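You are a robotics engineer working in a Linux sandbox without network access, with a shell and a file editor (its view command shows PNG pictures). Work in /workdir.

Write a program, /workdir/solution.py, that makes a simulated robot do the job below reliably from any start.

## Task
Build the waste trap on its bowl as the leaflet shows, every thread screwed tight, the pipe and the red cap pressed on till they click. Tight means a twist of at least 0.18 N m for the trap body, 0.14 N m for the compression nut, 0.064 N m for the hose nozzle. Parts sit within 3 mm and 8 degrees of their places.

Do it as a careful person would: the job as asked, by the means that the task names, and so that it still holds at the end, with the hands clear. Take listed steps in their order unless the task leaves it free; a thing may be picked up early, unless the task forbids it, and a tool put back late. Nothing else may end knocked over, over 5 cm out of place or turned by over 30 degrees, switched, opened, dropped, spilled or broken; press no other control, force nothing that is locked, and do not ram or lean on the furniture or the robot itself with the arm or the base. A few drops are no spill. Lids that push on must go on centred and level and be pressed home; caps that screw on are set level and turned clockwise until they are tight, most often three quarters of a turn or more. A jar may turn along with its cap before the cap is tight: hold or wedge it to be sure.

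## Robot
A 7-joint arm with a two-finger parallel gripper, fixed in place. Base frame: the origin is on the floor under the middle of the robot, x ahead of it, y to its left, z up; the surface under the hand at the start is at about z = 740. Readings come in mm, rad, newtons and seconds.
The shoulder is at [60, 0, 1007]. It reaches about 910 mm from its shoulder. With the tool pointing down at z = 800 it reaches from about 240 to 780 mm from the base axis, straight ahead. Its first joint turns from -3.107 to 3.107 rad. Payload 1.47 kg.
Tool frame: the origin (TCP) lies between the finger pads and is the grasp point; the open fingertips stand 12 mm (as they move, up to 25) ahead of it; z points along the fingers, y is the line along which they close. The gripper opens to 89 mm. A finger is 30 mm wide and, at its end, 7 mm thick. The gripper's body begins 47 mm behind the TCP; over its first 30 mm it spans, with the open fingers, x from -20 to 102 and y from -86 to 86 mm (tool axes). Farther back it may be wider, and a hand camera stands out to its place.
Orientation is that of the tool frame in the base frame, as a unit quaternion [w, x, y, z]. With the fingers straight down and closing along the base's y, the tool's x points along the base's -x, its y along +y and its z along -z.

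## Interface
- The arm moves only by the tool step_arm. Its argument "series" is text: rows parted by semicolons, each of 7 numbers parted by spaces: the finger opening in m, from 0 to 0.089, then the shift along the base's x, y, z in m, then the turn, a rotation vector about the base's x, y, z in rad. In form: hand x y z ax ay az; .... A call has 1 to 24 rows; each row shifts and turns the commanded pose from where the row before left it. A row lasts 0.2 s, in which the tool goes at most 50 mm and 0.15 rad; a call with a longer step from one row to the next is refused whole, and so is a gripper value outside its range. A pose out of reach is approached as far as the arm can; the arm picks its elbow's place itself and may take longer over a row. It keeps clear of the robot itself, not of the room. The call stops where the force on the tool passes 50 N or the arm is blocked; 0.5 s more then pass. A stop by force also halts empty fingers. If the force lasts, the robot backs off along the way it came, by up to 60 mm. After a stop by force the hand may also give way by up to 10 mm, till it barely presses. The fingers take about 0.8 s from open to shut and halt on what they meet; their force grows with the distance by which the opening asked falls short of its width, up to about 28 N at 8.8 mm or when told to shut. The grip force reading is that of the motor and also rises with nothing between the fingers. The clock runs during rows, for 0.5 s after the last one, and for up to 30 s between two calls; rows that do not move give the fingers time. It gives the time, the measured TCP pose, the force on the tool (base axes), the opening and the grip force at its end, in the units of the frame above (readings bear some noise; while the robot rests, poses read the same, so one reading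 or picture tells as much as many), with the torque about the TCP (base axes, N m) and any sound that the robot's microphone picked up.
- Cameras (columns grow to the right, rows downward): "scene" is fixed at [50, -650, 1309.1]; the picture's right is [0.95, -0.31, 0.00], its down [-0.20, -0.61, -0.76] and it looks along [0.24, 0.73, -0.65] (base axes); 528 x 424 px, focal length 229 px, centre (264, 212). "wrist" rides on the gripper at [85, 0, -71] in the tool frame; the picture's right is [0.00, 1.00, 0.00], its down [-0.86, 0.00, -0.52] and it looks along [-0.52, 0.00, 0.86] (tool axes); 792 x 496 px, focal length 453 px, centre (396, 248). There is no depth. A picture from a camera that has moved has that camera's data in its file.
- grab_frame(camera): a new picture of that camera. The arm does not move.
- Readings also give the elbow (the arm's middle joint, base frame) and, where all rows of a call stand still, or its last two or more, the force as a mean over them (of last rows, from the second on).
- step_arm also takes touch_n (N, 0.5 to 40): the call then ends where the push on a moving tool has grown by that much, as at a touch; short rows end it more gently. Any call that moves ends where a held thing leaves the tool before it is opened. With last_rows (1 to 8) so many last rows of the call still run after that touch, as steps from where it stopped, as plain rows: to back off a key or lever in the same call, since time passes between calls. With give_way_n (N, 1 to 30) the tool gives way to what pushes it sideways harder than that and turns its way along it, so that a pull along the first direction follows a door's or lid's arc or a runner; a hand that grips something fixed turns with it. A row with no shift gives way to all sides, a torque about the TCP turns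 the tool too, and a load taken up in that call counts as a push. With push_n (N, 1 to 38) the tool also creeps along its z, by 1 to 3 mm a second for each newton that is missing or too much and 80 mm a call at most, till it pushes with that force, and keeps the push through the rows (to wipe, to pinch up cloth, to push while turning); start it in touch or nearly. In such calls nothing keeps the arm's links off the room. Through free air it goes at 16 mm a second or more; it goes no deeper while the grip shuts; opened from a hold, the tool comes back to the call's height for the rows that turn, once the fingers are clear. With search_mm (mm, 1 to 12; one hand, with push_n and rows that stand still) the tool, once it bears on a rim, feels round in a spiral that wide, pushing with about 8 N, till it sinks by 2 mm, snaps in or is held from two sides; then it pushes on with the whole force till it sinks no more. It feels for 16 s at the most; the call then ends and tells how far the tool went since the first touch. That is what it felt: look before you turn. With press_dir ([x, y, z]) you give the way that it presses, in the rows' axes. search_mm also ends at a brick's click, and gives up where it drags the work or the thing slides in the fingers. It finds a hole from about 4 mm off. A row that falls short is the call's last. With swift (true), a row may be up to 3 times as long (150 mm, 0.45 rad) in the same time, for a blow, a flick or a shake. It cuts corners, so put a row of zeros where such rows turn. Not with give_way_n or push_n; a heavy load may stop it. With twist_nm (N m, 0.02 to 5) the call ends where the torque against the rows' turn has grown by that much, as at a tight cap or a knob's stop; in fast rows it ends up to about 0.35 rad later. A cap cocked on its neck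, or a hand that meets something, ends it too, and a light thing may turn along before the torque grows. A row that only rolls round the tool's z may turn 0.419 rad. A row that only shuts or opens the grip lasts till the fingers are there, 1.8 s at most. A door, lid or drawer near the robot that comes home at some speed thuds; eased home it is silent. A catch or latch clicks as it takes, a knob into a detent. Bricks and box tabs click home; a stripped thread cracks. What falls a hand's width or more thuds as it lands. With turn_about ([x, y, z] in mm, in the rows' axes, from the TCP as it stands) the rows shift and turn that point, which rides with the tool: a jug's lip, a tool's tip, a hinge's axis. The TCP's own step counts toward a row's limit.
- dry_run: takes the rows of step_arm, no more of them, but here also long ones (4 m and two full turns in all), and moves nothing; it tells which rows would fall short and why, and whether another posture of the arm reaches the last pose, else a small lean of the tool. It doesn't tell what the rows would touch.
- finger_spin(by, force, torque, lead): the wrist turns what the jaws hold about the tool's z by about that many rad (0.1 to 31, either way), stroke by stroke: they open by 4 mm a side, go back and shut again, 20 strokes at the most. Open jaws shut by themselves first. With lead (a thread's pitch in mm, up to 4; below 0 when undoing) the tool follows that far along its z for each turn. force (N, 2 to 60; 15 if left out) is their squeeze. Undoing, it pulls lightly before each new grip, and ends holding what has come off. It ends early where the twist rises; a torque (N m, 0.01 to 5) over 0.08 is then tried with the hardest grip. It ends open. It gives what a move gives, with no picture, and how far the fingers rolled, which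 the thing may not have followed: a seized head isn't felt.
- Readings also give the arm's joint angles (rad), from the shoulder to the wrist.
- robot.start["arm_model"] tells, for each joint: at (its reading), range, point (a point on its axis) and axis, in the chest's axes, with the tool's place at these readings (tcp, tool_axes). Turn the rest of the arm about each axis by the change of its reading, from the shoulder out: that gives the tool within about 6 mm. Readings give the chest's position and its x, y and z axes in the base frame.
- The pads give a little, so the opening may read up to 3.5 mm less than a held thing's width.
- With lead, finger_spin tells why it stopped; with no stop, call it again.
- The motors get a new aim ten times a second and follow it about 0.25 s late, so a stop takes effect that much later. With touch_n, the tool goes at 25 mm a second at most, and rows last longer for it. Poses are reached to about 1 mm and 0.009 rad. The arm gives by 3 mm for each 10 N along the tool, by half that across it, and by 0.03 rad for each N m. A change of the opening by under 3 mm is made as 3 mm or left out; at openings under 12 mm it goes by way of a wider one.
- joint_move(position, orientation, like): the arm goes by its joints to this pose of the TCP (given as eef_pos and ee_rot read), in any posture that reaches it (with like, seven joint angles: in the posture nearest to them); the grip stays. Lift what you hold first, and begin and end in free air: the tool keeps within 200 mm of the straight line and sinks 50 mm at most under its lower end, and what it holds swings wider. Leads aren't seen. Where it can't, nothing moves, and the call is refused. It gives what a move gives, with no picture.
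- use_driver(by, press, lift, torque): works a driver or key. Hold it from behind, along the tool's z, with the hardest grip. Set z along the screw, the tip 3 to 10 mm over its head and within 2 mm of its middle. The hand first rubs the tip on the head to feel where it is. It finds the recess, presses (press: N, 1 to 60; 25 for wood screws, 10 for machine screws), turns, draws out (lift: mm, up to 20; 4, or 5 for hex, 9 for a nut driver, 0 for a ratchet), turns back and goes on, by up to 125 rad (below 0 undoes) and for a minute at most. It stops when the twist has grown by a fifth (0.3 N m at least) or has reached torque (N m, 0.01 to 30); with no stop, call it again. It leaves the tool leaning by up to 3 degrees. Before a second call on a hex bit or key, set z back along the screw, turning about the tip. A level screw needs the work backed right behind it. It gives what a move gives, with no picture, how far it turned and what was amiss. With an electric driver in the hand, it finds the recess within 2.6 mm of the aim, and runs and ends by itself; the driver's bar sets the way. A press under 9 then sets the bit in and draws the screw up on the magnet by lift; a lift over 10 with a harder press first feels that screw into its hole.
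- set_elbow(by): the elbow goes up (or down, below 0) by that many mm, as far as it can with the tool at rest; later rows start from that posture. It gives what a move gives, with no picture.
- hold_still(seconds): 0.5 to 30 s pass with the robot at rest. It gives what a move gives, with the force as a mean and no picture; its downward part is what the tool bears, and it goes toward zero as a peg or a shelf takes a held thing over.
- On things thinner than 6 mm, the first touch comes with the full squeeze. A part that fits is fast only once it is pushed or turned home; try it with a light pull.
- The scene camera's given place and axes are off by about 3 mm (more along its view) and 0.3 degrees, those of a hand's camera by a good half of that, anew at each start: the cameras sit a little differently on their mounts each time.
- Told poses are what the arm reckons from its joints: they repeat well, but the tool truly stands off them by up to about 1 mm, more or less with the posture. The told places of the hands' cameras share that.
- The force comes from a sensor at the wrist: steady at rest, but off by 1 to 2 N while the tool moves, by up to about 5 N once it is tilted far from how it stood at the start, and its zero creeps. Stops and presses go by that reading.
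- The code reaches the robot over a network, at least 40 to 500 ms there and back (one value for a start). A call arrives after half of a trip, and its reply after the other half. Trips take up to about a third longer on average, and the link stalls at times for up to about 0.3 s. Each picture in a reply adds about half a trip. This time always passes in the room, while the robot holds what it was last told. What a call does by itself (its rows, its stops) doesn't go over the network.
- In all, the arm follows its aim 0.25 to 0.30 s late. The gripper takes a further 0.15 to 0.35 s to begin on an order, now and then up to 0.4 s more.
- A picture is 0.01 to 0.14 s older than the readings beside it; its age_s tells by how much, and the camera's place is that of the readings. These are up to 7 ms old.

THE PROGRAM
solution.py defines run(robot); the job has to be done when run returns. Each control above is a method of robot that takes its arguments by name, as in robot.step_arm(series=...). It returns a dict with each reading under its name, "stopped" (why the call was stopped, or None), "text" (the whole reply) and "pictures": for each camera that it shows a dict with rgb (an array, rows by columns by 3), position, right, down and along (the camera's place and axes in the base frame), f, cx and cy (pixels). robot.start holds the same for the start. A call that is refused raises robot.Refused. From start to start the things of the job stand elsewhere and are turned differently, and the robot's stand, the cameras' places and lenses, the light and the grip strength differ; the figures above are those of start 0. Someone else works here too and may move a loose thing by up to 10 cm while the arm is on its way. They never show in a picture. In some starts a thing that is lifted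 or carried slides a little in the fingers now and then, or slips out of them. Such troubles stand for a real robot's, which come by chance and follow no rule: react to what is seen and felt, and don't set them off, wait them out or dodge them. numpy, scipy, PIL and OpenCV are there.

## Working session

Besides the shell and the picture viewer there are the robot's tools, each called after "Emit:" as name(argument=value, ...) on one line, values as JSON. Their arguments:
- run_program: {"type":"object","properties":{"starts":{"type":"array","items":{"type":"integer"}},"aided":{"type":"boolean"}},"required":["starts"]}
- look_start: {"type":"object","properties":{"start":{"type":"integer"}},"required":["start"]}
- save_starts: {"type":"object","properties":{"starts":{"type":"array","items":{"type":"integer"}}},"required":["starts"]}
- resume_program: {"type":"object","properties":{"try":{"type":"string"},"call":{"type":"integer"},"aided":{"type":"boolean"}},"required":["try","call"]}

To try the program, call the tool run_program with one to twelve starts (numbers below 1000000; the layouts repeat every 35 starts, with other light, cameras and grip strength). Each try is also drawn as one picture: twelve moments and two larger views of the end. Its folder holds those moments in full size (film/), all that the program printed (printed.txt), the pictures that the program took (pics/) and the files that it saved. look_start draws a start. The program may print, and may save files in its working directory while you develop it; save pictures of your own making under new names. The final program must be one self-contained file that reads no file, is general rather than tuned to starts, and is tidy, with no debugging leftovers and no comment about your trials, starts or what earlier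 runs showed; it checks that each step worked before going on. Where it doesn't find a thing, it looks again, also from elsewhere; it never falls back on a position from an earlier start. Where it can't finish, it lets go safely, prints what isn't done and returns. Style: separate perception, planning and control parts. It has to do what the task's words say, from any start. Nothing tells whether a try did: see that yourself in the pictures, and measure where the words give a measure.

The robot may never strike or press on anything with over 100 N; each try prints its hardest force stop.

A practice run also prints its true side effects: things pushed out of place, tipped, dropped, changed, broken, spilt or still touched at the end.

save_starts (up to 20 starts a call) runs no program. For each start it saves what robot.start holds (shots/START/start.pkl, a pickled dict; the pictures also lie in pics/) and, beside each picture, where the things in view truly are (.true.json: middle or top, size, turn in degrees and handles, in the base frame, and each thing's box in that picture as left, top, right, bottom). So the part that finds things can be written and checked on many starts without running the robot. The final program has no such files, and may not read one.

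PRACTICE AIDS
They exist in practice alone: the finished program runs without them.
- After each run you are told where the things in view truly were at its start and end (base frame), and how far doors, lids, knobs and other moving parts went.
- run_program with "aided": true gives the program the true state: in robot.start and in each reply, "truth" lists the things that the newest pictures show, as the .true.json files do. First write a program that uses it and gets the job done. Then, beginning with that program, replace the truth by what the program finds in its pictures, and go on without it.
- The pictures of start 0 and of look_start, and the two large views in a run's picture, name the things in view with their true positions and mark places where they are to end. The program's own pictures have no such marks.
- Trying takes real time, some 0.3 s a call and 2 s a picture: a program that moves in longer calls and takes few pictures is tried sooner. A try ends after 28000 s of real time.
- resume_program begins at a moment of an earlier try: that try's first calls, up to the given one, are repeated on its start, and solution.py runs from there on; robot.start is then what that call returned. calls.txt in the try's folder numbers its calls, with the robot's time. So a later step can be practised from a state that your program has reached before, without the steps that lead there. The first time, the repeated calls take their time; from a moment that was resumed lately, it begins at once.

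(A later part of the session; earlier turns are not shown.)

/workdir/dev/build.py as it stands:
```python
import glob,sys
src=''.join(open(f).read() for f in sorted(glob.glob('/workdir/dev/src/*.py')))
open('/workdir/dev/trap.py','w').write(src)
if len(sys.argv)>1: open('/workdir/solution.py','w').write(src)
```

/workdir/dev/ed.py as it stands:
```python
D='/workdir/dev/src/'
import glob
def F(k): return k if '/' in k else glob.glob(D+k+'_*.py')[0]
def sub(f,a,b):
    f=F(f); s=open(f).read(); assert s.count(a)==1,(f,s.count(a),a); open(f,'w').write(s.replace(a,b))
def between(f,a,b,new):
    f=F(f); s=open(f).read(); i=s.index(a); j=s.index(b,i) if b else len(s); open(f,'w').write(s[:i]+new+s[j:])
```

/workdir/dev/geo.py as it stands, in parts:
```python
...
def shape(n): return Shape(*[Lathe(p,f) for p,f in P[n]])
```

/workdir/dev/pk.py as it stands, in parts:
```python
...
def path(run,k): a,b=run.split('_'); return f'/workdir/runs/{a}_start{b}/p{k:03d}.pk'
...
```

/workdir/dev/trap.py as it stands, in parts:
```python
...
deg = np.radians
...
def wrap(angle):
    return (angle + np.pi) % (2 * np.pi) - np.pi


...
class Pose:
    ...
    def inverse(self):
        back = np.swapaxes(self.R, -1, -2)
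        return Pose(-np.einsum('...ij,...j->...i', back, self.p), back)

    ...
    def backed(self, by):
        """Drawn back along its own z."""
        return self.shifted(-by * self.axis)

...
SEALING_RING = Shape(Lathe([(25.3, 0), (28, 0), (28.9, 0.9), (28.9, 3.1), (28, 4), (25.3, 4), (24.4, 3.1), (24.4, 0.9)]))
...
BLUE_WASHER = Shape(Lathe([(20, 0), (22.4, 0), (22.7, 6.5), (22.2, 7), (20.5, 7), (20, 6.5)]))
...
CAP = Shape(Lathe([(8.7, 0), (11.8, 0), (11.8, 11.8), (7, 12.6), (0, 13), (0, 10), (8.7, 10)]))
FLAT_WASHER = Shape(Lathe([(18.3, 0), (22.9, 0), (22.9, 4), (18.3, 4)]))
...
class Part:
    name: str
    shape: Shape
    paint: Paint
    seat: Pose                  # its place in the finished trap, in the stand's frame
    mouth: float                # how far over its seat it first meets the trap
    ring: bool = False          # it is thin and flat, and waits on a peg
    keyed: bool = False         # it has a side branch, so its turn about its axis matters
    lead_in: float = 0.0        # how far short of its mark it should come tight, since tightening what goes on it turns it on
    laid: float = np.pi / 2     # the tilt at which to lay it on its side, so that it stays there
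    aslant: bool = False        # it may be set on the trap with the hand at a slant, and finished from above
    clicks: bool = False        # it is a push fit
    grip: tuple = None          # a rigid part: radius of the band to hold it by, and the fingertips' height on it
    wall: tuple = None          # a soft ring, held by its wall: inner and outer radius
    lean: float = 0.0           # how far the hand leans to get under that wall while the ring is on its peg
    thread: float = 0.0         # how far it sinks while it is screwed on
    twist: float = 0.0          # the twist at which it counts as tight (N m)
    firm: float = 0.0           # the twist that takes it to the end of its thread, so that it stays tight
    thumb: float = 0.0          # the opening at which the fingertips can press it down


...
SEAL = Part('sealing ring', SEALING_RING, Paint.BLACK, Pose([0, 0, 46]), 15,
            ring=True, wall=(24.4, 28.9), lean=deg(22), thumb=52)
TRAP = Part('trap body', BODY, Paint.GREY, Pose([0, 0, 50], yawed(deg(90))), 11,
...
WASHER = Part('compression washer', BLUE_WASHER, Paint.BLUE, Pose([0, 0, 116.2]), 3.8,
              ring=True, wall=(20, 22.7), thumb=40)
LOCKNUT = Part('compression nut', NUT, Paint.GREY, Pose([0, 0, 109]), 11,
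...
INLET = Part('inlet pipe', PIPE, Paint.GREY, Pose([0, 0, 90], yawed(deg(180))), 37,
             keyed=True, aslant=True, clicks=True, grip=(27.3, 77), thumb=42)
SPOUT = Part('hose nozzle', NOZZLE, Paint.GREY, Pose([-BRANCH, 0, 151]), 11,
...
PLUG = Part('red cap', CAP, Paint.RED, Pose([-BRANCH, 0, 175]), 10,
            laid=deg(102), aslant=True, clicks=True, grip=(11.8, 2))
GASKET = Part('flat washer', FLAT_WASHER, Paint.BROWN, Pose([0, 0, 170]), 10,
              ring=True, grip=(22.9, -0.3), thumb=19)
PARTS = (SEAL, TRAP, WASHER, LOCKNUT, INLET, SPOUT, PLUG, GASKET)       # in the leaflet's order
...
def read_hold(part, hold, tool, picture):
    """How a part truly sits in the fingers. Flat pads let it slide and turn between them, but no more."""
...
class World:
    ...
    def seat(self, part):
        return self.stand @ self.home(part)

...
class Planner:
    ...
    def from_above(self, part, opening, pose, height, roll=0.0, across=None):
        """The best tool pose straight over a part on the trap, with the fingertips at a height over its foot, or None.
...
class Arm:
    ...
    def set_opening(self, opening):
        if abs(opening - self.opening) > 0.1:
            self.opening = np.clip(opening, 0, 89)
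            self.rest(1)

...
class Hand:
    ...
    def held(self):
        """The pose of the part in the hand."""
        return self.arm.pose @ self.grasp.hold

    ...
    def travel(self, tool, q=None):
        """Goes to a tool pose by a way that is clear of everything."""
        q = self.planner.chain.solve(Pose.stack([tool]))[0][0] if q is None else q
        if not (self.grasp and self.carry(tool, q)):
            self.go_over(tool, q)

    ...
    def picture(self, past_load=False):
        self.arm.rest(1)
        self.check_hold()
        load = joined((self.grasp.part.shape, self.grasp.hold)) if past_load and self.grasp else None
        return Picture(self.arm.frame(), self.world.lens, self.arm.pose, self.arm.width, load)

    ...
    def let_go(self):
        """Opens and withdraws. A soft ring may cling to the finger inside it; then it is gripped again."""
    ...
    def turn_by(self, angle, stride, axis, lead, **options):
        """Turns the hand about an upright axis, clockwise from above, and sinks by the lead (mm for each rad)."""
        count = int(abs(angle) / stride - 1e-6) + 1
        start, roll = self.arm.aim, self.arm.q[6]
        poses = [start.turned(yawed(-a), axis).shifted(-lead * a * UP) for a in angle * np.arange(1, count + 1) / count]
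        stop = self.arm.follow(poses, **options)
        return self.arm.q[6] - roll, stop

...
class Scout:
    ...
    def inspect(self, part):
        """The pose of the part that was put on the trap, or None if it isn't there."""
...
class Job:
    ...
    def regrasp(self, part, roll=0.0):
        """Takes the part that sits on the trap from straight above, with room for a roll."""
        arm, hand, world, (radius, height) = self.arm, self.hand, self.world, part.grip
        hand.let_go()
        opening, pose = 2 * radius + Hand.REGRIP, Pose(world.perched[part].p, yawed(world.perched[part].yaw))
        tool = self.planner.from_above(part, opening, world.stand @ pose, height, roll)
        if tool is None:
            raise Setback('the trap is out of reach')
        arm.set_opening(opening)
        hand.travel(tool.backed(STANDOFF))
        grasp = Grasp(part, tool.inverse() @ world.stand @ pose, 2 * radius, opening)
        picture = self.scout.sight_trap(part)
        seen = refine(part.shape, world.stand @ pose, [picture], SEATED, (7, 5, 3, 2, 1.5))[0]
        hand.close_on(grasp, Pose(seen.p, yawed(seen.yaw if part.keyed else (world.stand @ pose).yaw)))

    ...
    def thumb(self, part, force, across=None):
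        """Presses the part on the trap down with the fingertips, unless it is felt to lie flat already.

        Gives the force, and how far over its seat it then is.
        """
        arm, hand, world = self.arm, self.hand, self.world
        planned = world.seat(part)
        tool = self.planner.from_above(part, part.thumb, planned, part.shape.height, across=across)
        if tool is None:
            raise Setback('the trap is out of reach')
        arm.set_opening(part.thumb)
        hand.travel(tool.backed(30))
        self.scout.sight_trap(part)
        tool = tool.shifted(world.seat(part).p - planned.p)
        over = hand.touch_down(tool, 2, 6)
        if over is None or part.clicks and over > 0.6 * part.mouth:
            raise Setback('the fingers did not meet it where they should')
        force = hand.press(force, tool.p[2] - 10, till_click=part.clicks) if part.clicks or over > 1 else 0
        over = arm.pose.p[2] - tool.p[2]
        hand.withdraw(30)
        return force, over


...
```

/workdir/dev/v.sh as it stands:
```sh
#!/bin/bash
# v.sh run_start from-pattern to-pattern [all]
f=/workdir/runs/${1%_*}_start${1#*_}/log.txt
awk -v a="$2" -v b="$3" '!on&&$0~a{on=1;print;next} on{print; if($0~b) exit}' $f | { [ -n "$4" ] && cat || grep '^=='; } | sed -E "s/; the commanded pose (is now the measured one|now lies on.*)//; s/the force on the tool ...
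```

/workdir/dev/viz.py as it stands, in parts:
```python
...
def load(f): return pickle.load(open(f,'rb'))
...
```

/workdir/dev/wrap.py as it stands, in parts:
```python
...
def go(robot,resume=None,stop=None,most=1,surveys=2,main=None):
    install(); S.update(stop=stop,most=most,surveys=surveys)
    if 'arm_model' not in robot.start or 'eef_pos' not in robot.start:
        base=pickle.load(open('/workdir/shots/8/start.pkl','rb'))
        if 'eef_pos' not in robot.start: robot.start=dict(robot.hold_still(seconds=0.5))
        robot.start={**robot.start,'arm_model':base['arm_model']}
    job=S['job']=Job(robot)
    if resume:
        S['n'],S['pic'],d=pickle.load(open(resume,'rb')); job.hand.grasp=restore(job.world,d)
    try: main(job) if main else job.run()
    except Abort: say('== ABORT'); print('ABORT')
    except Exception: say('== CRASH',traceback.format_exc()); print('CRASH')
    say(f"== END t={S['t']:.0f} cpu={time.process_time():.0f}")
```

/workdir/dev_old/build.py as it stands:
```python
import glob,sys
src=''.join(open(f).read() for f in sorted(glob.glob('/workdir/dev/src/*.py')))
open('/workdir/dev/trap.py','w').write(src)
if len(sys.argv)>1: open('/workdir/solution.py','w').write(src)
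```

```bash
cd /workdir; python3 - <<'E'
import sys; sys.path.insert(0,'dev')
from ed import *
sub('/workdir/dev/wrap.py',"        S['n'],S['pic'],d=pickle.load(open(resume,'rb')); job","        r=pickle.load(open(resume,'rb'))\n        S['n'],S['pic'],d=(r['n'],int(resume[-6:-3]),r['state']) if isinstance(r,dict) else r; job")
sub('15',"    thumb: float = 0.0          # the opening at which the fingertips can press it down\n","    thumb: tuple = None         # to press it down with the fingertips: their opening, and their height on it\n")
sub('15',"thumb=52)","thumb=(52, SEALING_RING.height))")
sub('15',"thumb=40)","thumb=(40, BLUE_WASHER.height))")
sub('15',"thumb=42)","thumb=(15, 80))")
sub('15',"grip=(11.8, 2))","grip=(11.8, 2), thumb=(0, CAP.height))")
sub('15',"thumb=19)","thumb=(15, FLAT_WASHER.height))")
sub('60',"""        planned = world.seat(part)
        tool = self.planner.from_above(part, part.thumb, planned, part.shape.height, across=across)""","""        planned, (opening, height) = world.seat(part), part.thumb
        tool = self.planner.from_above(part, opening, planned, height, across=across)""")
sub('60',"""        arm.set_opening(part.thumb)
        hand.travel(tool.backed(30))""","""        arm.set_opening(opening)
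        hand.travel(tool.backed(30))""")
E
python3 dev/build.py; python3 - <<'E'
import pickle,glob
for f in sorted(glob.glob('/workdir/runs/044_start20/p0[56]*.pk'))[:8]:
    r=pickle.load(open(f,'rb')); print(f[-7:],r['n'],list(r['state']['perched']),r['truth']['inlet pipe']['yaw'])
E
cat > solution.py <<'E'
import sys; sys.path.insert(0,'/workdir/dev')
import wrap as dev
from trap import *
def main(job):
    arm,hand,world=job.arm,job.hand,job.world
    part=INLET
    def look(tag):
        p=hand.picture(); m=''
        if hand.grasp: m=np.degrees((arm.pose@read_hold(part,hand.grasp.hold,arm.pose,p)).yaw).round(1)
        print(tag,f"hand={np.degrees(arm.pose.yaw):.1f} Tz={arm.torque[2]} w={arm.width} seen={m}",[dev.S['truth'][n]['yaw'] for n in ('trap bowl stand','trap body','inlet pipe')])
    job.scout.inspect(part)
    for k in range(2):
        job.regrasp(part); look('grip')
        for j in range(3): hand.turn_by(deg(3),0.1,hand.held.p,0,twist_nm=0.5); look('turn')
        world.perched[part]=world.stand.inverse()@hand.held
        hand.let_go(); look('free')
        print(job.thumb(part,46 if k==0 else 30),arm.clicks); look('thumbed')
        job.scout.inspect(part)
def run(robot): dev.go(robot,resume='/workdir/runs/044_start20/p052.pk',main=main)
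E
```

```text
p050.pk 324 ['inlet pipe'] -138.0
p051.pk 344 ['inlet pipe'] -135.0
p052.pk 348 ['inlet pipe'] -135.0
p053.pk 352 ['inlet pipe'] -135.0
p054.pk 363 ['inlet pipe'] -137.0
p055.pk 381 ['inlet pipe'] -135.0
p056.pk 385 ['inlet pipe'] -135.0
p057.pk 389 ['inlet pipe'] -135.0
```

Emit:
resume_program(try="044_start20", call=348, aided=true)

```text
start 20: the program ran to its end; ended at 937 s after 120 calls; force stops 0; side effects: none; picture: runs/045_start20/film.png
truly, at the start (base frame, mm): trap bowl stand middle [364.0, 359.0, 770.0], turned -133.0 degrees; sealing ring middle [173.0, 447.0, 768.0], turned -43.0 degrees; compression washer middle [100.0, 515.0, 769.0], turned -43.0 degrees; flat washer middle [596.0, 90.0, 768.0], turned -44.0 degrees; trap body middle [280.0, 492.0, 787.0], turned 1.0 degrees; compression nut middle [216.0, 688.0, 761.0], turned -173.0 degrees; inlet pipe middle [633.0, 187.0, 784.0], turned -19.0 degrees; hose nozzle middle [683.0, 27.0, 752.0], turned -144.0 degrees; blanking cap middle [533.0, 152.0, 758.0], turned 73.0 degrees; trap parts board middle [184.0, 532.0, 754.0], turned -43.0 degrees
truly, at the end (base frame, mm): trap bowl stand middle [363.0, 359.0, 770.0], turned -138.0 degrees; flat washer middle [596.0, 90.0, 768.0], turned -44.0 degrees; trap body middle [371.0, 349.0, 825.0], turned -142.0 degrees; compression nut middle [363.0, 359.0, 858.0], turned 148.0 degrees; inlet pipe middle [382.0, 375.0, 875.0], turned -141.0 degrees; hose nozzle middle [683.0, 27.0, 752.0], turned -144.0 degrees; trap leaflet middle [649.0, 504.0, 873.0], turned -44.0 degrees; inlet parts board middle [602.0, 182.0, 759.0], turned -44.0 degrees; trap parts board middle [184.0, 532.0, 754.0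], turned -43.0 degrees
grip hand=45.2 Tz=0.01 w=54.9 seen=44.8 [-138.0, -142.0, -135.0]
turn hand=42.2 Tz=0.02 w=54.9 seen=41.8 [-138.0, -142.0, -138.0]
turn hand=39.3 Tz=0.02 w=54.9 seen=38.9 [-138.0, -142.0, -141.0]
turn hand=36.1 Tz=0.0 w=54.9 seen=35.7 [-138.0, -142.0, -144.0]
free hand=36.1 Tz=0.0 w=63.9 seen= [-138.0, -142.0, -142.0]
(np.float64(29.349999999999998), np.float64(-0.7440507972963815)) 1
thumbed hand=45.0 Tz=0.01 w=15.3 seen= [-138.0, -142.0, -141.0]
grip hand=45.0 Tz=0.01 w=54.9 seen=38.7 [-138.0, -142.0, -141.0]
turn hand=44.4 Tz=-0.22 w=54.9 seen=38.7 [-138.0, -142.0, -141.0]
turn hand=43.8 Tz=-0.17 w=54.9 seen=38.0 [-138.0, -142.0, -141.0]
turn hand=43.0 Tz=-0.3 w=54.9 seen=37.0 [-138.0, -142.0, -141.0]
free hand=43.7 Tz=0.01 w=63.9 seen= [-138.0, -142.0, -141.0]
(np.float64(31.080000000000002), np.float64(-0.23461820961426838)) 1
thumbed hand=45.0 Tz=0.01 w=14.7 seen= [-138.0, -142.0, -141.0]
```

```bash
cd /workdir; grep -B22 'thumb(' runs/045_start20/log.txt | grep '^#' | sed -n '5,20p' | sed -E 's/ +/ /g; s/; the commanded.*//' | cut -c1-150;  W=190 dev/v.sh 044_18 '= hose nozzle' '= END' | grep -v 'carry\|press()\|hover' | cut -c1-175 | head -48
```

```text
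#389 step_1 p=[362.8 359.4 936.2] tl=0.2 j7=0.09 F=[-0.9 -0.5 5.8] T=[-0.12, -0.07, 0.0] w=15.3/15 ff=0.6 
#390 step_1 p=[362.5 359.1 936.2] tl=0.3 j7=0.09 F=[-0.8 0.3 8.2] T=[-0.13, -0.08, 0.01] w=15.3/15 ff=0.6 
#391 step_1 p=[362.5 359.3 936.2] tl=0.2 j7=0.08 F=[-1.2 -0.3 11.4] T=[-0.09, -0.06, 0.0] w=15.3/15 ff=0.3 
#392 step_1 p=[362.3 359.1 936. ] tl=0.4 j7=0.09 F=[-0.2 0.7 13.2] T=[-0.02, -0.09, 0.01] w=15.3/15 ff=0.1 
#393 step_1 p=[362.2 359. 936. ] tl=0.4 j7=0.09 F=[-0.6 0. 16.7] T=[-0.08, -0.01, 0.0] w=15.3/15 ff=1.0 
#394 step_1 p=[362.1 359. 936. ] tl=0.4 j7=0.09 F=[-0.6 0.3 19. ] T=[-0.04, -0.04, 0.0] w=15.3/15 ff=0.5 
#395 step_1 p=[361.8 358.8 935.9] tl=0.6 j7=0.09 F=[-0.4 0.4 21.7] T=[-0.04, -0.02, 0.01] w=15.3/15 ff=0.4 
#396 step_1 p=[361.9 359. 935.9] tl=0.3 j7=0.09 F=[-0.6 -0.1 24.6] T=[-0.01, -0.01, 0.0] w=15.6/15 ff=0.5 
#397 step_1 p=[362.2 358.3 935.9] tl=0.6 j7=0.08 F=[-0.5 0.2 27.4] T=[-0.09, -0.12, 0.01] w=15.6/15 ff=1.1 
#398 step_1 p=[361.9 358.2 935.8] tl=0.5 j7=0.09 F=[-0.3 1. 29.9] T=[0.06, -0.15, 0.01] w=15.6/15 ff=0.7 
#399 step_1 p=[362.2 358.5 934.8] tl=0.4 j7=0.09 F=[ 2.3 3.5 29.2] T=[-0.01, -0.05, 0.03] w=15.6/15 ff=0.8 ['heard: snap']
#400 step_5 p=[361.7 358.4 934.9] tl=0.1 j7=0.09 F=[-0.3 0.2 1.3] T=[-0.02, -0.05, 0.02] w=15.3/15 ff=0.0 
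#401 step_3 p=[362.2 358.8 947.1] tl=0.1 j7=0.09 F=[-0.7 0.3 0.4] T=[-0.01, -0.09, 0.01] w=15.3/15 ff=0.0 
#402 step_1 p=[362. 358.7 964.9] tl=0.1 j7=0.08 F=[-0.8 0.3 0.6] T=[-0.03, -0.1, 0.01] w=15.3/15 ff=0.1 
#440 step_9 {'touch_n': 4} p=[364.1 360. 940.6] tl=0.1 j7=0.09 F=[-0.9 0.5 0.4] T=[-0.04, -0.12, 0.01] w=14.7/15 ff=0.0 
#441 step_11 {'touch_n': 2} p=[363.9 360.1 935.1] tl=0.0 j7=0.09 F=[-1.1 0.3 0.4] T=[-0.03, -0.13, 0.01] w=14.7/15 ff=0.1 ['stopped in row 8: the forc
= ======== hose nozzle call 391 cpu 123
= find_loose(hose nozzle) #391 t=801
= search(hose nozzle [pic59 pic60]) -> S(<[651. -20.8 757.3] t103.2 y77.5> o0.95 s0.57 m1.23) mid[665. -29.5 753.4] true@0:[665.0, -31.0, 753.0] t104 y-109.0 z[729.0, 776.0]
= find_loose -> <[651. -20.8 757.3] t103.2 y77.5> 
= transfer() -> T(G(w29/43 <[-6.4 -0. 14.8] t80.0 y-104.8>) rest <[309.6 496.1 756.3] t100.0 y-35.2>) 
= pick(G(w29/43 <[-6.4 -0. 14.8] t80.0 y-104.8>)) #400 t=818
= recheck(hose nozzle pic61) -> <[651.8 -21.5 758.3] t102.9 y76.8> mid[665.9 -30.3 754.5] true@0:[665.0, -31.0, 753.0] t104 y-109.0 z[729.0, 776.0]
= close_on() -> None 
= read_hold() -> <[-7.5 -0.3 15.7] t79.6 y-105.3> true@0:[664.0, -30.0, 778.0] t104 y-108.0 z[754.0, 802.0]
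= put_down(<[309.6 496.1 756.3] t100.0 y-35.2>) #413 t=838
= read_hold() -> <[-7. -0.2 13.9] t76.2 y-110.6> true@0:[297.0, 486.0, 783.0] t103 y143.0 z[759.0, 807.0]
= touch_down() -> -2.6 
= find_loose(hose nozzle) #424 t=884
= search(hose nozzle [pic64 pic65]) -> S(<[308.6 496.2 757.4] t104.3 y-24.7> o0.95 s0.58 m1.25) mid[296.1 485.5 753.2] true@0:[297.0, 485.0, 753.0] t104 y143.0 z[729.0, 777.0]
= find_loose -> <[308.6 496.2 757.4] t104.3 y-24.7> 
= transfer() -> T(G(w29/43 <[2. 0. 23.1] t130.0 y140.4>) rest None) 
= pick(G(w29/43 <[2. 0. 23.1] t130.0 y140.4>)) #433 t=898
= recheck(hose nozzle pic66) -> <[309. 495.8 758.5] t103.8 y-25.5> mid[296.4 485.1 754.4] true@0:[297.0, 485.0, 753.0] t104 y143.0 z[729.0, 777.0]
= close_on() -> None 
= read_hold() -> <[1.3 0.1 23.6] t129.5 y140.5> true@0:[296.0, 485.0, 777.0] t104 y143.0 z[753.0, 801.0]
= set_on() #444 t=919
= read_hold() -> <[-0.6 -0.5 24.6] t131.5 y139.3> true@0:[312.0, 267.0, 941.0] t1 y-118.0 z[924.0, 958.0]
= track_stand() -> True <[357.4 311.5 740.2] t0.0 y42.7>true@0:[358.0, 312.0, 770.0] t0 y43.0 z[740.0, 801.0]
= touch_down() -> -0.251 
= screw_home(hose nozzle) #451 t=946
= regrasp(hose nozzle) #451 t=946
= HEARD ['heard: thud'] #452
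= track_stand() -> True <[358.1 313. 740.9] t0.0 y42.9>true@0:[358.0, 312.0, 770.0] t0 y43.0 z[740.0, 801.0]
= close_on SETBACK the fingers missed it
= regrasp SETBACK the fingers missed it
= screw_home SETBACK the fingers missed it
= recover() #466 t=967
= inspect(hose nozzle) #468 t=970
= track_stand() -> True <[358.3 312.8 739.9] t0.0 y43.0>true@0:[358.0, 312.0, 770.0] t0 y43.0 z[740.0, 801.0]
= read_on_trap() -> None true@0:[434.0, 235.0, 752.0] t105 y7.0 z[731.0, 774.0]
= find_loose(hose nozzle) #475 t=979
= search(flat washer [pic72 pic73]) -> None true@0:[581.0, 46.0, 768.0] t0 y-29.0 z[766.0, 770.0]
= search(hose nozzle [pic72 pic73]) -> S(<[446.8 224.4 759.4] t108.8 y58.2> o0.94 s0.57 m1.19) mid[434.5 234.8 754. ] true@0:[434.0, 235.0, 752.0] t105 y7.0 z[731.0, 774.0]
= search(hose nozzle [pic74 pic75]) -> S(<[447. 225.5 757.6] t105.1 y57.6> o0.95 s0.56 m1.24) mid[434.2 235.8 753.2] true@0:[434.0, 235.0, 752.0] t105 y7.0 z[731.0, 774.0]
= find_loose -> <[447. 225.5 757.6] t105.1 y57.6> 
= transfer() -> T(G(w29/43 <[6.1 0. 13.7] t70.0 y-98.2>) rest <[305.2 499.8 756.2] t100.0 y154.2>) 
= pick(G(w29/43 <[6.1 0. 13.7] t70.0 y-98.2>)) #493 t=1005
= recheck(hose nozzle pic76) -> <[447.8 223.9 758.8] t105.7 y57.4> mid[435.1 234.3 754.2] true@0:[434.0, 235.0, 752.0] t105 y7.0 z[731.0, 774.0]
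= close_on() -> None 
= read_hold() -> <[6.5 -0.1 13.6] t70.5 y-97.8> true@0:[434.0, 235.0, 777.0] t105 y6.0 z[756.0, 799.0]
= put_down(<[305.2 499.8 756.2] t100.0 y154.2>) #506 t=1026
= read_hold() -> <[5.8 -0.2 14.3] t70.4 y-97.9> true@0:[297.0, 483.0, 782.0] t99 y118.0 z[761.0, 802.0]
= touch_down() -> -2.72 
```

```bash
cd /workdir; ls; ls dev dev/src; wc -l dev/src/*; cat solution.py | head -30
```

```text
data
dev
dev_old
out
pics
runs
shots
solution.py
start0
dev:
__pycache__
build.py
crop.py
data.py
ed.py
geo.py
lg.sh
ly.pkl
meas.py
meas2.py
mont.py
ov.py
par.sh
pk.py
sh.py
smoke.py
sol_dev.py
src
src_v1
src_v2
src_v3
sum.py
trap.py
truth.py
tw.py
v.sh
viz.py
wrap.py
xlib.py
yw.py

dev/src:
00_head.py
10_shapes.py
15_kit.py
20_vision.py
24_layout.py
26_parts.py
28_world.py
30_chain.py
40_plan.py
50_control.py
60_job.py
   135 dev/src/00_head.py
   223 dev/src/10_shapes.py
    75 dev/src/15_kit.py
   210 dev/src/20_vision.py
   105 dev/src/24_layout.py
   266 dev/src/26_parts.py
   184 dev/src/28_world.py
    81 dev/src/30_chain.py
   470 dev/src/40_plan.py
   334 dev/src/50_control.py
   373 dev/src/60_job.py
  2456 total
import sys; sys.path.insert(0,'/workdir/dev')
import wrap as dev
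from trap import *
def main(job):
    arm,hand,world=job.arm,job.hand,job.world
    part=INLET
    def look(tag):
        p=hand.picture(); m=''
        if hand.grasp: m=np.degrees((arm.pose@read_hold(part,hand.grasp.hold,arm.pose,p)).yaw).round(1)
        print(tag,f"hand={np.degrees(arm.pose.yaw):.1f} Tz={arm.torque[2]} w={arm.width} seen={m}",[dev.S['truth'][n]['yaw'] for n in ('trap bowl stand','trap body','inlet pipe')])
    job.scout.inspect(part)
    for k in range(2):
        job.regrasp(part); look('grip')
        for j in range(3): hand.turn_by(deg(3),0.1,hand.held.p,0,twist_nm=0.5); look('turn')
        world.perched[part]=world.stand.inverse()@hand.held
        hand.let_go(); look('free')
        print(job.thumb(part,46 if k==0 else 30),arm.clicks); look('thumbed')
        job.scout.inspect(part)
def run(robot): dev.go(robot,resume='/workdir/runs/044_start20/p052.pk',main=main)
```

```bash
cd /workdir; cat dev/src/60_job*
```

```text
# ======================================================================================
# The job
# ======================================================================================

class Scout:
    """Takes the camera to things, and keeps the world up to date with what it shows."""

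    MOST_SURVEYS = 8
    NEAR, FAR = 250, 430        # distances to look from

    def __init__(self, hand):
        self.hand, self.arm, self.planner, self.world = hand, hand.arm, hand.planner, hand.world
        self.surveys = 0

    def survey(self):
        """Looks the whole table over."""
        if self.surveys == self.MOST_SURVEYS:
            raise Setback('it is nowhere on the table')
        world, pictures, tools = self.world, [], self.planner.sweep(self.surveys % 2)
        self.surveys += 1
        self.arm.set_opening(89)
        for tool, q, reached in zip(tools, *self.planner.chain.solve(tools)):
            if reached:
                if pictures or world.stand is None:
                    self.arm.go_by_joints(tool, q)
                else:
                    self.hand.travel(tool, q)
                pictures.append(self.hand.picture())
        if not world.read_layout(pictures, self.arm.width):
            raise Setback("the bowl's stand is not to be seen")
        world.read_parts(pictures, [part for part in PARTS if part not in world.built])

    def look_at(self, target, distance, but=None):
        """Two pictures of a point, from well apart."""
        pictures = []
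        for tool, q in self.planner.views(target, distance, but, self.hand.grasp is not None):
            self.hand.travel(tool, q)
            pictures.append(self.hand.picture(past_load=True))
        return pictures

    def find_stand(self):
        """Finds the stand after it has been moved."""
        for distance in (370, 430, 490):
            pictures = self.look_at(self.world.stand.p + 40 * UP, distance)
            if pictures and self.world.read_stand(pictures):
                return
        raise Setback("the bowl's stand is not to be seen")

    def locate(self, part):
        """Finds a part from close by: on the trap if it left the hand there, else on the table."""
        world = self.world
        if part not in world.perched and part in world.left and flat_distance(world.left[part].p, world.seat(part).p) < 45:
            world.perched[part] = Pose(world.home(part).p, yawed(world.left[part].yaw - world.stand.yaw))
        pose = self.inspect(part) if part in world.perched else None
        return self.find_loose(part) if pose is None else pose

    def find_loose(self, part):
        """Looks for a part where it was, then round there, then all over the table."""
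        world, distance, surveys = self.world, self.NEAR, self.surveys
        self.arm.set_opening(89)
        target = self.last_place(part)
        for _ in range(8):
            if target is None:
                if self.surveys > surveys + 1:
                    break
                self.survey()
                target, distance = self.last_place(part) if part in world.loose else None, self.NEAR
                continue
            pictures = self.look_at(target, distance, part)
            if world.stand_has_moved(pictures):
                self.find_stand()
            world.read_parts(pictures, world.moved_parts(pictures, part))
            sighting = search(part, pictures, world)
            if sighting:
                world.loose[part] = sighting.pose
                if distance == self.NEAR and flat_distance(self.last_place(part), target) < 60:
                    world.left.pop(part, None)
                    return sighting.pose
                target, distance = self.last_place(part), self.NEAR
            else:
                world.loose.pop(part, None)
                target, distance = (target if distance == self.NEAR else None), self.FAR
        raise Setback('it is not to be seen')

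    def last_place(self, part):
        if part in self.world.loose:
            return self.world.loose[part].apply(part.shape.middle)
        if part in self.world.left:
            return np.array([*self.world.left[part].apply(part.shape.middle)[:2], TABLE + 2 * SLAB])
        return None

    def confirm(self, part):
        """Looks at a part once more from the standoff."""
        pose = self.world.recheck(part, self.hand.picture())
        if pose is None:
            raise Setback('it is no longer where it was')
        return pose

    def measure_hold(self, picture):
        grasp = self.hand.grasp
        grasp.hold = read_hold(grasp.part, grasp.hold, self.arm.pose, picture)

    def inspect(self, part):
        """The pose of the part that was put on the trap, or None if it isn't there."""
        world = self.world
        self.arm.set_opening(89)
        for _ in range(2):
            pictures = self.look_at(world.seat(part).apply(part.shape.middle), 210, part)
            if pictures and world.track_stand(pictures, [(part.shape, world.stand @ world.perched[part])]):
                world.read_yaws(pictures)
                sighting = world.read_on_trap(part, (world.stand @ world.perched.pop(part)).yaw, pictures)
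                if sighting:
                    world.perched[part] = world.stand.inverse() @ sighting.pose
                return sighting and sighting.pose
            self.find_stand()
        raise Setback('the trap could not be measured')

    def sight_trap(self, part):
        """Measures the trap, with a part on it, from where the hand is."""
        picture = self.hand.picture()
        if not self.world.track_stand([picture], [(part.shape, self.world.stand @ self.world.perched[part])]):
            raise Setback('the trap has been moved')
        return picture


class Job:
    """Builds the trap, part by part."""

    TRIES = 10              # for each part
    CLICK_FORCE = 46.0      # a push fit goes home under less than this
    THUMB_FORCE = 12.0      # to press down what has no click to pass

    def __init__(self, robot):
        self.arm, self.world = Arm(robot), World()
        self.planner = Planner(Chain(robot.start), self.world)
        self.hand = Hand(self.arm, self.planner)
        self.scout = Scout(self.hand)
        self.clicks = 0         # how many clicks had been heard when the part at hand was picked up

    def run(self):
        for part in PARTS:
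            if not self.fit(part):
                break
        self.stand_clear()
        left = [part.name for part in PARTS if part not in self.world.built]
        print('Not done: ' + ', '.join(left) + '.' if left else 'The trap is built.')

    def fit(self, part):
        """Gets a part home. After a setback it goes on from how things then stand."""
        self.planner.failed.clear()
        for _ in range(self.TRIES):
            try:
                self.bring(part)
                self.finish(part)
                return True
            except Setback as setback:
                print(f'{part.name}: {setback}')
                self.recover()
        return False

    def recover(self):
        """Backs off, and sets down what the hand still holds."""
        hand, planner = self.hand, self.planner
        if self.world.stand is None:
            return
        try:
            if hand.grasp and hand.grasp.part in self.world.perched:
                hand.let_go()
            hand.back_off()
            if hand.grasp:
                part, pose = hand.grasp.part, hand.held
                turns = [resting_turn(hand.grasp, tilts) for tilts in ([0], [part.laid, -part.laid], [np.pi])][part is INLET:]
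                rests = (planner.resting_place(hand.grasp, R, planner.spots(part, pose.p)) for R in [*turns, pose.R])
                rest = next((rest for rest in rests if rest is not None), None)
                if rest is not None:
                    self.put_down(rest)
        except Setback as setback:
            print(setback)

    def stand_clear(self):
        """Leaves the hand empty and well over everything."""
        arm, hand = self.arm, self.hand
        if self.world.stand is None:
            return
        try:
            if hand.grasp:
                hand.touch_down(arm.aim.shifted(-10 * UP), 3, arm.pose.p[2] - TABLE)
                hand.let_go()
            q = self.planner.raised(arm.q, self.world.top() + 80, arm.opening, None)
            if q is not None:
                hand.go_over(self.planner.chain.forward(q)[0][0], q)
        except Setback as setback:
            print(setback)

    # ---- from the table to the trap

    def bring(self, part):
        """Gets a part onto the trap, after turning it or fetching it nearer if need be."""
        for _ in range(4):
            if self.hand.grasp:
                return self.set_on()
            pose = self.scout.locate(part)
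            if self.world.entered(part, pose):
                self.world.loose.pop(part, None)
                self.world.perched[part] = self.world.stand.inverse() @ pose
                return
            self.world.loose[part] = pose
            transfer = self.planner.transfer(part, pose, self.arm.q)
            if transfer is None:
                self.planner.failed.clear()
                raise Setback('there is no way to grip it')
            self.pick(transfer.grasp)
            if transfer.rest is not None:
                self.put_down(transfer.rest)
        raise Setback('it does not come to lie as it should')

    def pick(self, grasp):
        part, hand = grasp.part, self.hand
        self.arm.set_opening(grasp.opening)
        hand.travel(grasp.tool(self.world.loose[part]).backed(STANDOFF))
        hand.close_on(grasp, self.planner.above_floor(grasp, self.scout.confirm(part)))
        hand.lift()
        self.clicks = self.arm.clicks
        self.scout.measure_hold(hand.picture())

    def put_down(self, rest):
        hand = self.hand
        hand.travel(hand.grasp.tool(rest).shifted(30 * UP))
        self.scout.measure_hold(hand.picture())
        hand.set_down(rest)

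    def hover(self):
        """Holds the part over its seat, and measures both. Gives the pose that it would have on the seat."""
        hand, world, grasp = self.hand, self.world, self.hand.grasp
        part = grasp.part
        for _ in range(5):
            pose = self.planner.over_seat(grasp)
            if pose is None:
                raise Setback('the trap is out of reach in this grasp')
            hand.travel(grasp.tool(pose).shifted((part.mouth + HOVER) * UP))
            picture, pose = hand.picture(), world.stand.inverse() @ pose
            self.scout.measure_hold(picture)
            held = hand.held
            if not world.track_stand([picture], [(part.shape, held)]):
                self.scout.find_stand()
            elif flat_distance(held.p, (world.stand @ pose).p) < 5 and held.tilt < deg(5):
                return world.stand @ pose
        raise Setback('the trap could not be measured')

    def lower(self, seat):
        """Lowers the held part onto the trap. Gives whether it has met the trap as it should."""
        hand, grasp, part = self.hand, self.hand.grasp, self.hand.grasp.part
        if part.clicks:
            tool = grasp.tool(seat.shifted(4 * (part is INLET) * UP))
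            entry = grasp.tool(seat.shifted(part.mouth * UP))
            if hand.touch_down(entry, 3, entry.p[2] - tool.p[2]) is not None:
                hand.press(15 if part is INLET else 6, tool.p[2] + 2)
            return self.world.entered(part, hand.held) and not self.world.stand_has_moved([hand.picture()])
        entry = seat.shifted(part.mouth * UP)
        if part.wall:
            entry = entry.turned(turn(deg(4) * unit(np.cross(grasp.tool(entry).p - entry.p, UP))), entry.p)
        over = hand.touch_down(grasp.tool(entry), 1.5 if part.ring else 3, 7)
        return over is not None and over < (3 if part.ring else 1.5)

    def set_on(self):
        """Puts the held part on the trap, as far as this grasp takes it."""
        arm, hand, world, part = self.arm, self.hand, self.world, self.hand.grasp.part
        for _ in range(3):
            seat, height = self.hover(), arm.aim.p[2]
            if self.lower(seat):
                pose = world.stand.inverse() @ hand.held
                if part.ring:
                    hand.let_go()
                if not (part.ring and hand.grasp):
                    world.perched[part] = pose
                    return
            arm.shift((height - arm.aim.p[2]) * UP, 4)
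        raise Setback('it does not go on')

    # ---- home

    def finish(self, part):
        """Takes the part that sits on the trap home, and checks the result."""
        world = self.world
        (self.screw_home if part.thread else self.press_home)(part)
        world.perched[part] = world.home(part)
        seen = self.scout.inspect(part)
        if seen is None:
            raise Setback('it is not on the trap')
        miss = world.seat(part).inverse() @ seen
        if np.linalg.norm(miss.p) > 2.5 or miss.tilt > deg(6):
            raise Setback('it does not sit as it should')
        if part.keyed and abs(miss.yaw - part.lead_in) > deg(4.5 if part.thread else 3):
            if part.thread:
                self.planner.overrun -= np.clip(miss.yaw - part.lead_in, -deg(6), deg(6)) / 2
                self.regrasp(part)
                self.hand.unscrew()
            raise Setback('it does not face as it should')
        del world.perched[part]
        world.built[part] = world.home(part) @ Pose(R=yawed(miss.yaw * part.keyed))

    def regrasp(self, part, roll=0.0):
        """Takes the part that sits on the trap from straight above, with room for a roll."""
        arm, hand, world, (radius, height) = self.arm, self.hand, self.world, part.grip
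        hand.let_go()
        opening, pose = 2 * radius + Hand.REGRIP, Pose(world.perched[part].p, yawed(world.perched[part].yaw))
        tool = self.planner.from_above(part, opening, world.stand @ pose, height, roll)
        if tool is None:
            raise Setback('the trap is out of reach')
        arm.set_opening(opening)
        hand.travel(tool.backed(STANDOFF))
        grasp = Grasp(part, tool.inverse() @ world.stand @ pose, 2 * radius, opening)
        picture = self.scout.sight_trap(part)
        seen = refine(part.shape, world.stand @ pose, [picture], SEATED, (7, 5, 3, 2, 1.5))[0]
        hand.close_on(grasp, Pose(seen.p, yawed(seen.yaw if part.keyed else (world.stand @ pose).yaw)))

    def screw_home(self, part):
        """Screws a part tight. One that has only just been set on has all its thread to go; else its height tells."""
        arm, hand, world = self.arm, self.hand, self.world
        height = min(world.perched[part].p[2] - world.home(part).p[2], part.thread)
        free = THREAD_ANGLE - 0.45 if hand.grasp else THREAD_ANGLE * max(height - 1.5, 0) / part.thread
        if hand.grasp is None or angle_between(arm.pose.axis, -UP) > deg(6):
            self.regrasp(part)
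        hand.press(3, arm.pose.p[2] - 4)
        if not hand.screw(free):
            raise Setback('it did not come tight')
        hand.let_go()

    def press_home(self, part):
        """Turns a part to its mark, if it has one, and presses it down: a push fit till it clicks, a ring till it lies flat."""
        arm, hand, world = self.arm, self.hand, self.world
        roll = wrap(world.perched[part].yaw - part.seat.yaw)
        if part.keyed and abs(roll) > deg(2):
            self.regrasp(part, roll)
            hand.turn_by(wrap(hand.held.yaw - world.seat(part).yaw), 0.1, hand.held.p, 0, twist_nm=0.5)
            world.perched[part] = world.stand.inverse() @ hand.held
        hand.let_go()
        if part.clicks:
            wanted = self.CLICK_FORCE if arm.clicks == self.clicks else self.THUMB_FORCE
            force, _ = self.thumb(part, wanted)
            if arm.clicks == self.clicks and force < wanted - 2:
                raise Setback('it did not click')
        elif not any(self.thumb(part, self.THUMB_FORCE, across)[1] < 2
                     for across in heading(bearing(arm.pose.R[:, 1]) + deg([0, 90, 45, 135]))):
            raise Setback('it does not go down')

    def thumb(self, part, force, across=None):
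        """Presses the part on the trap down with the fingertips, unless it is felt to lie flat already.

        Gives the force, and how far over its seat it then is.
        """
        arm, hand, world = self.arm, self.hand, self.world
        planned, (opening, height) = world.seat(part), part.thumb
        tool = self.planner.from_above(part, opening, planned, height, across=across)
        if tool is None:
            raise Setback('the trap is out of reach')
        arm.set_opening(opening)
        hand.travel(tool.backed(30))
        self.scout.sight_trap(part)
        tool = tool.shifted(world.seat(part).p - planned.p)
        over = hand.touch_down(tool, 2, 6)
        if over is None or part.clicks and over > 0.6 * part.mouth:
            raise Setback('the fingers did not meet it where they should')
        force = hand.press(force, tool.p[2] - 10, till_click=part.clicks) if part.clicks or over > 1 else 0
        over = arm.pose.p[2] - tool.p[2]
        hand.withdraw(30)
        return force, over


def run(robot):
    Job(robot).run()
```

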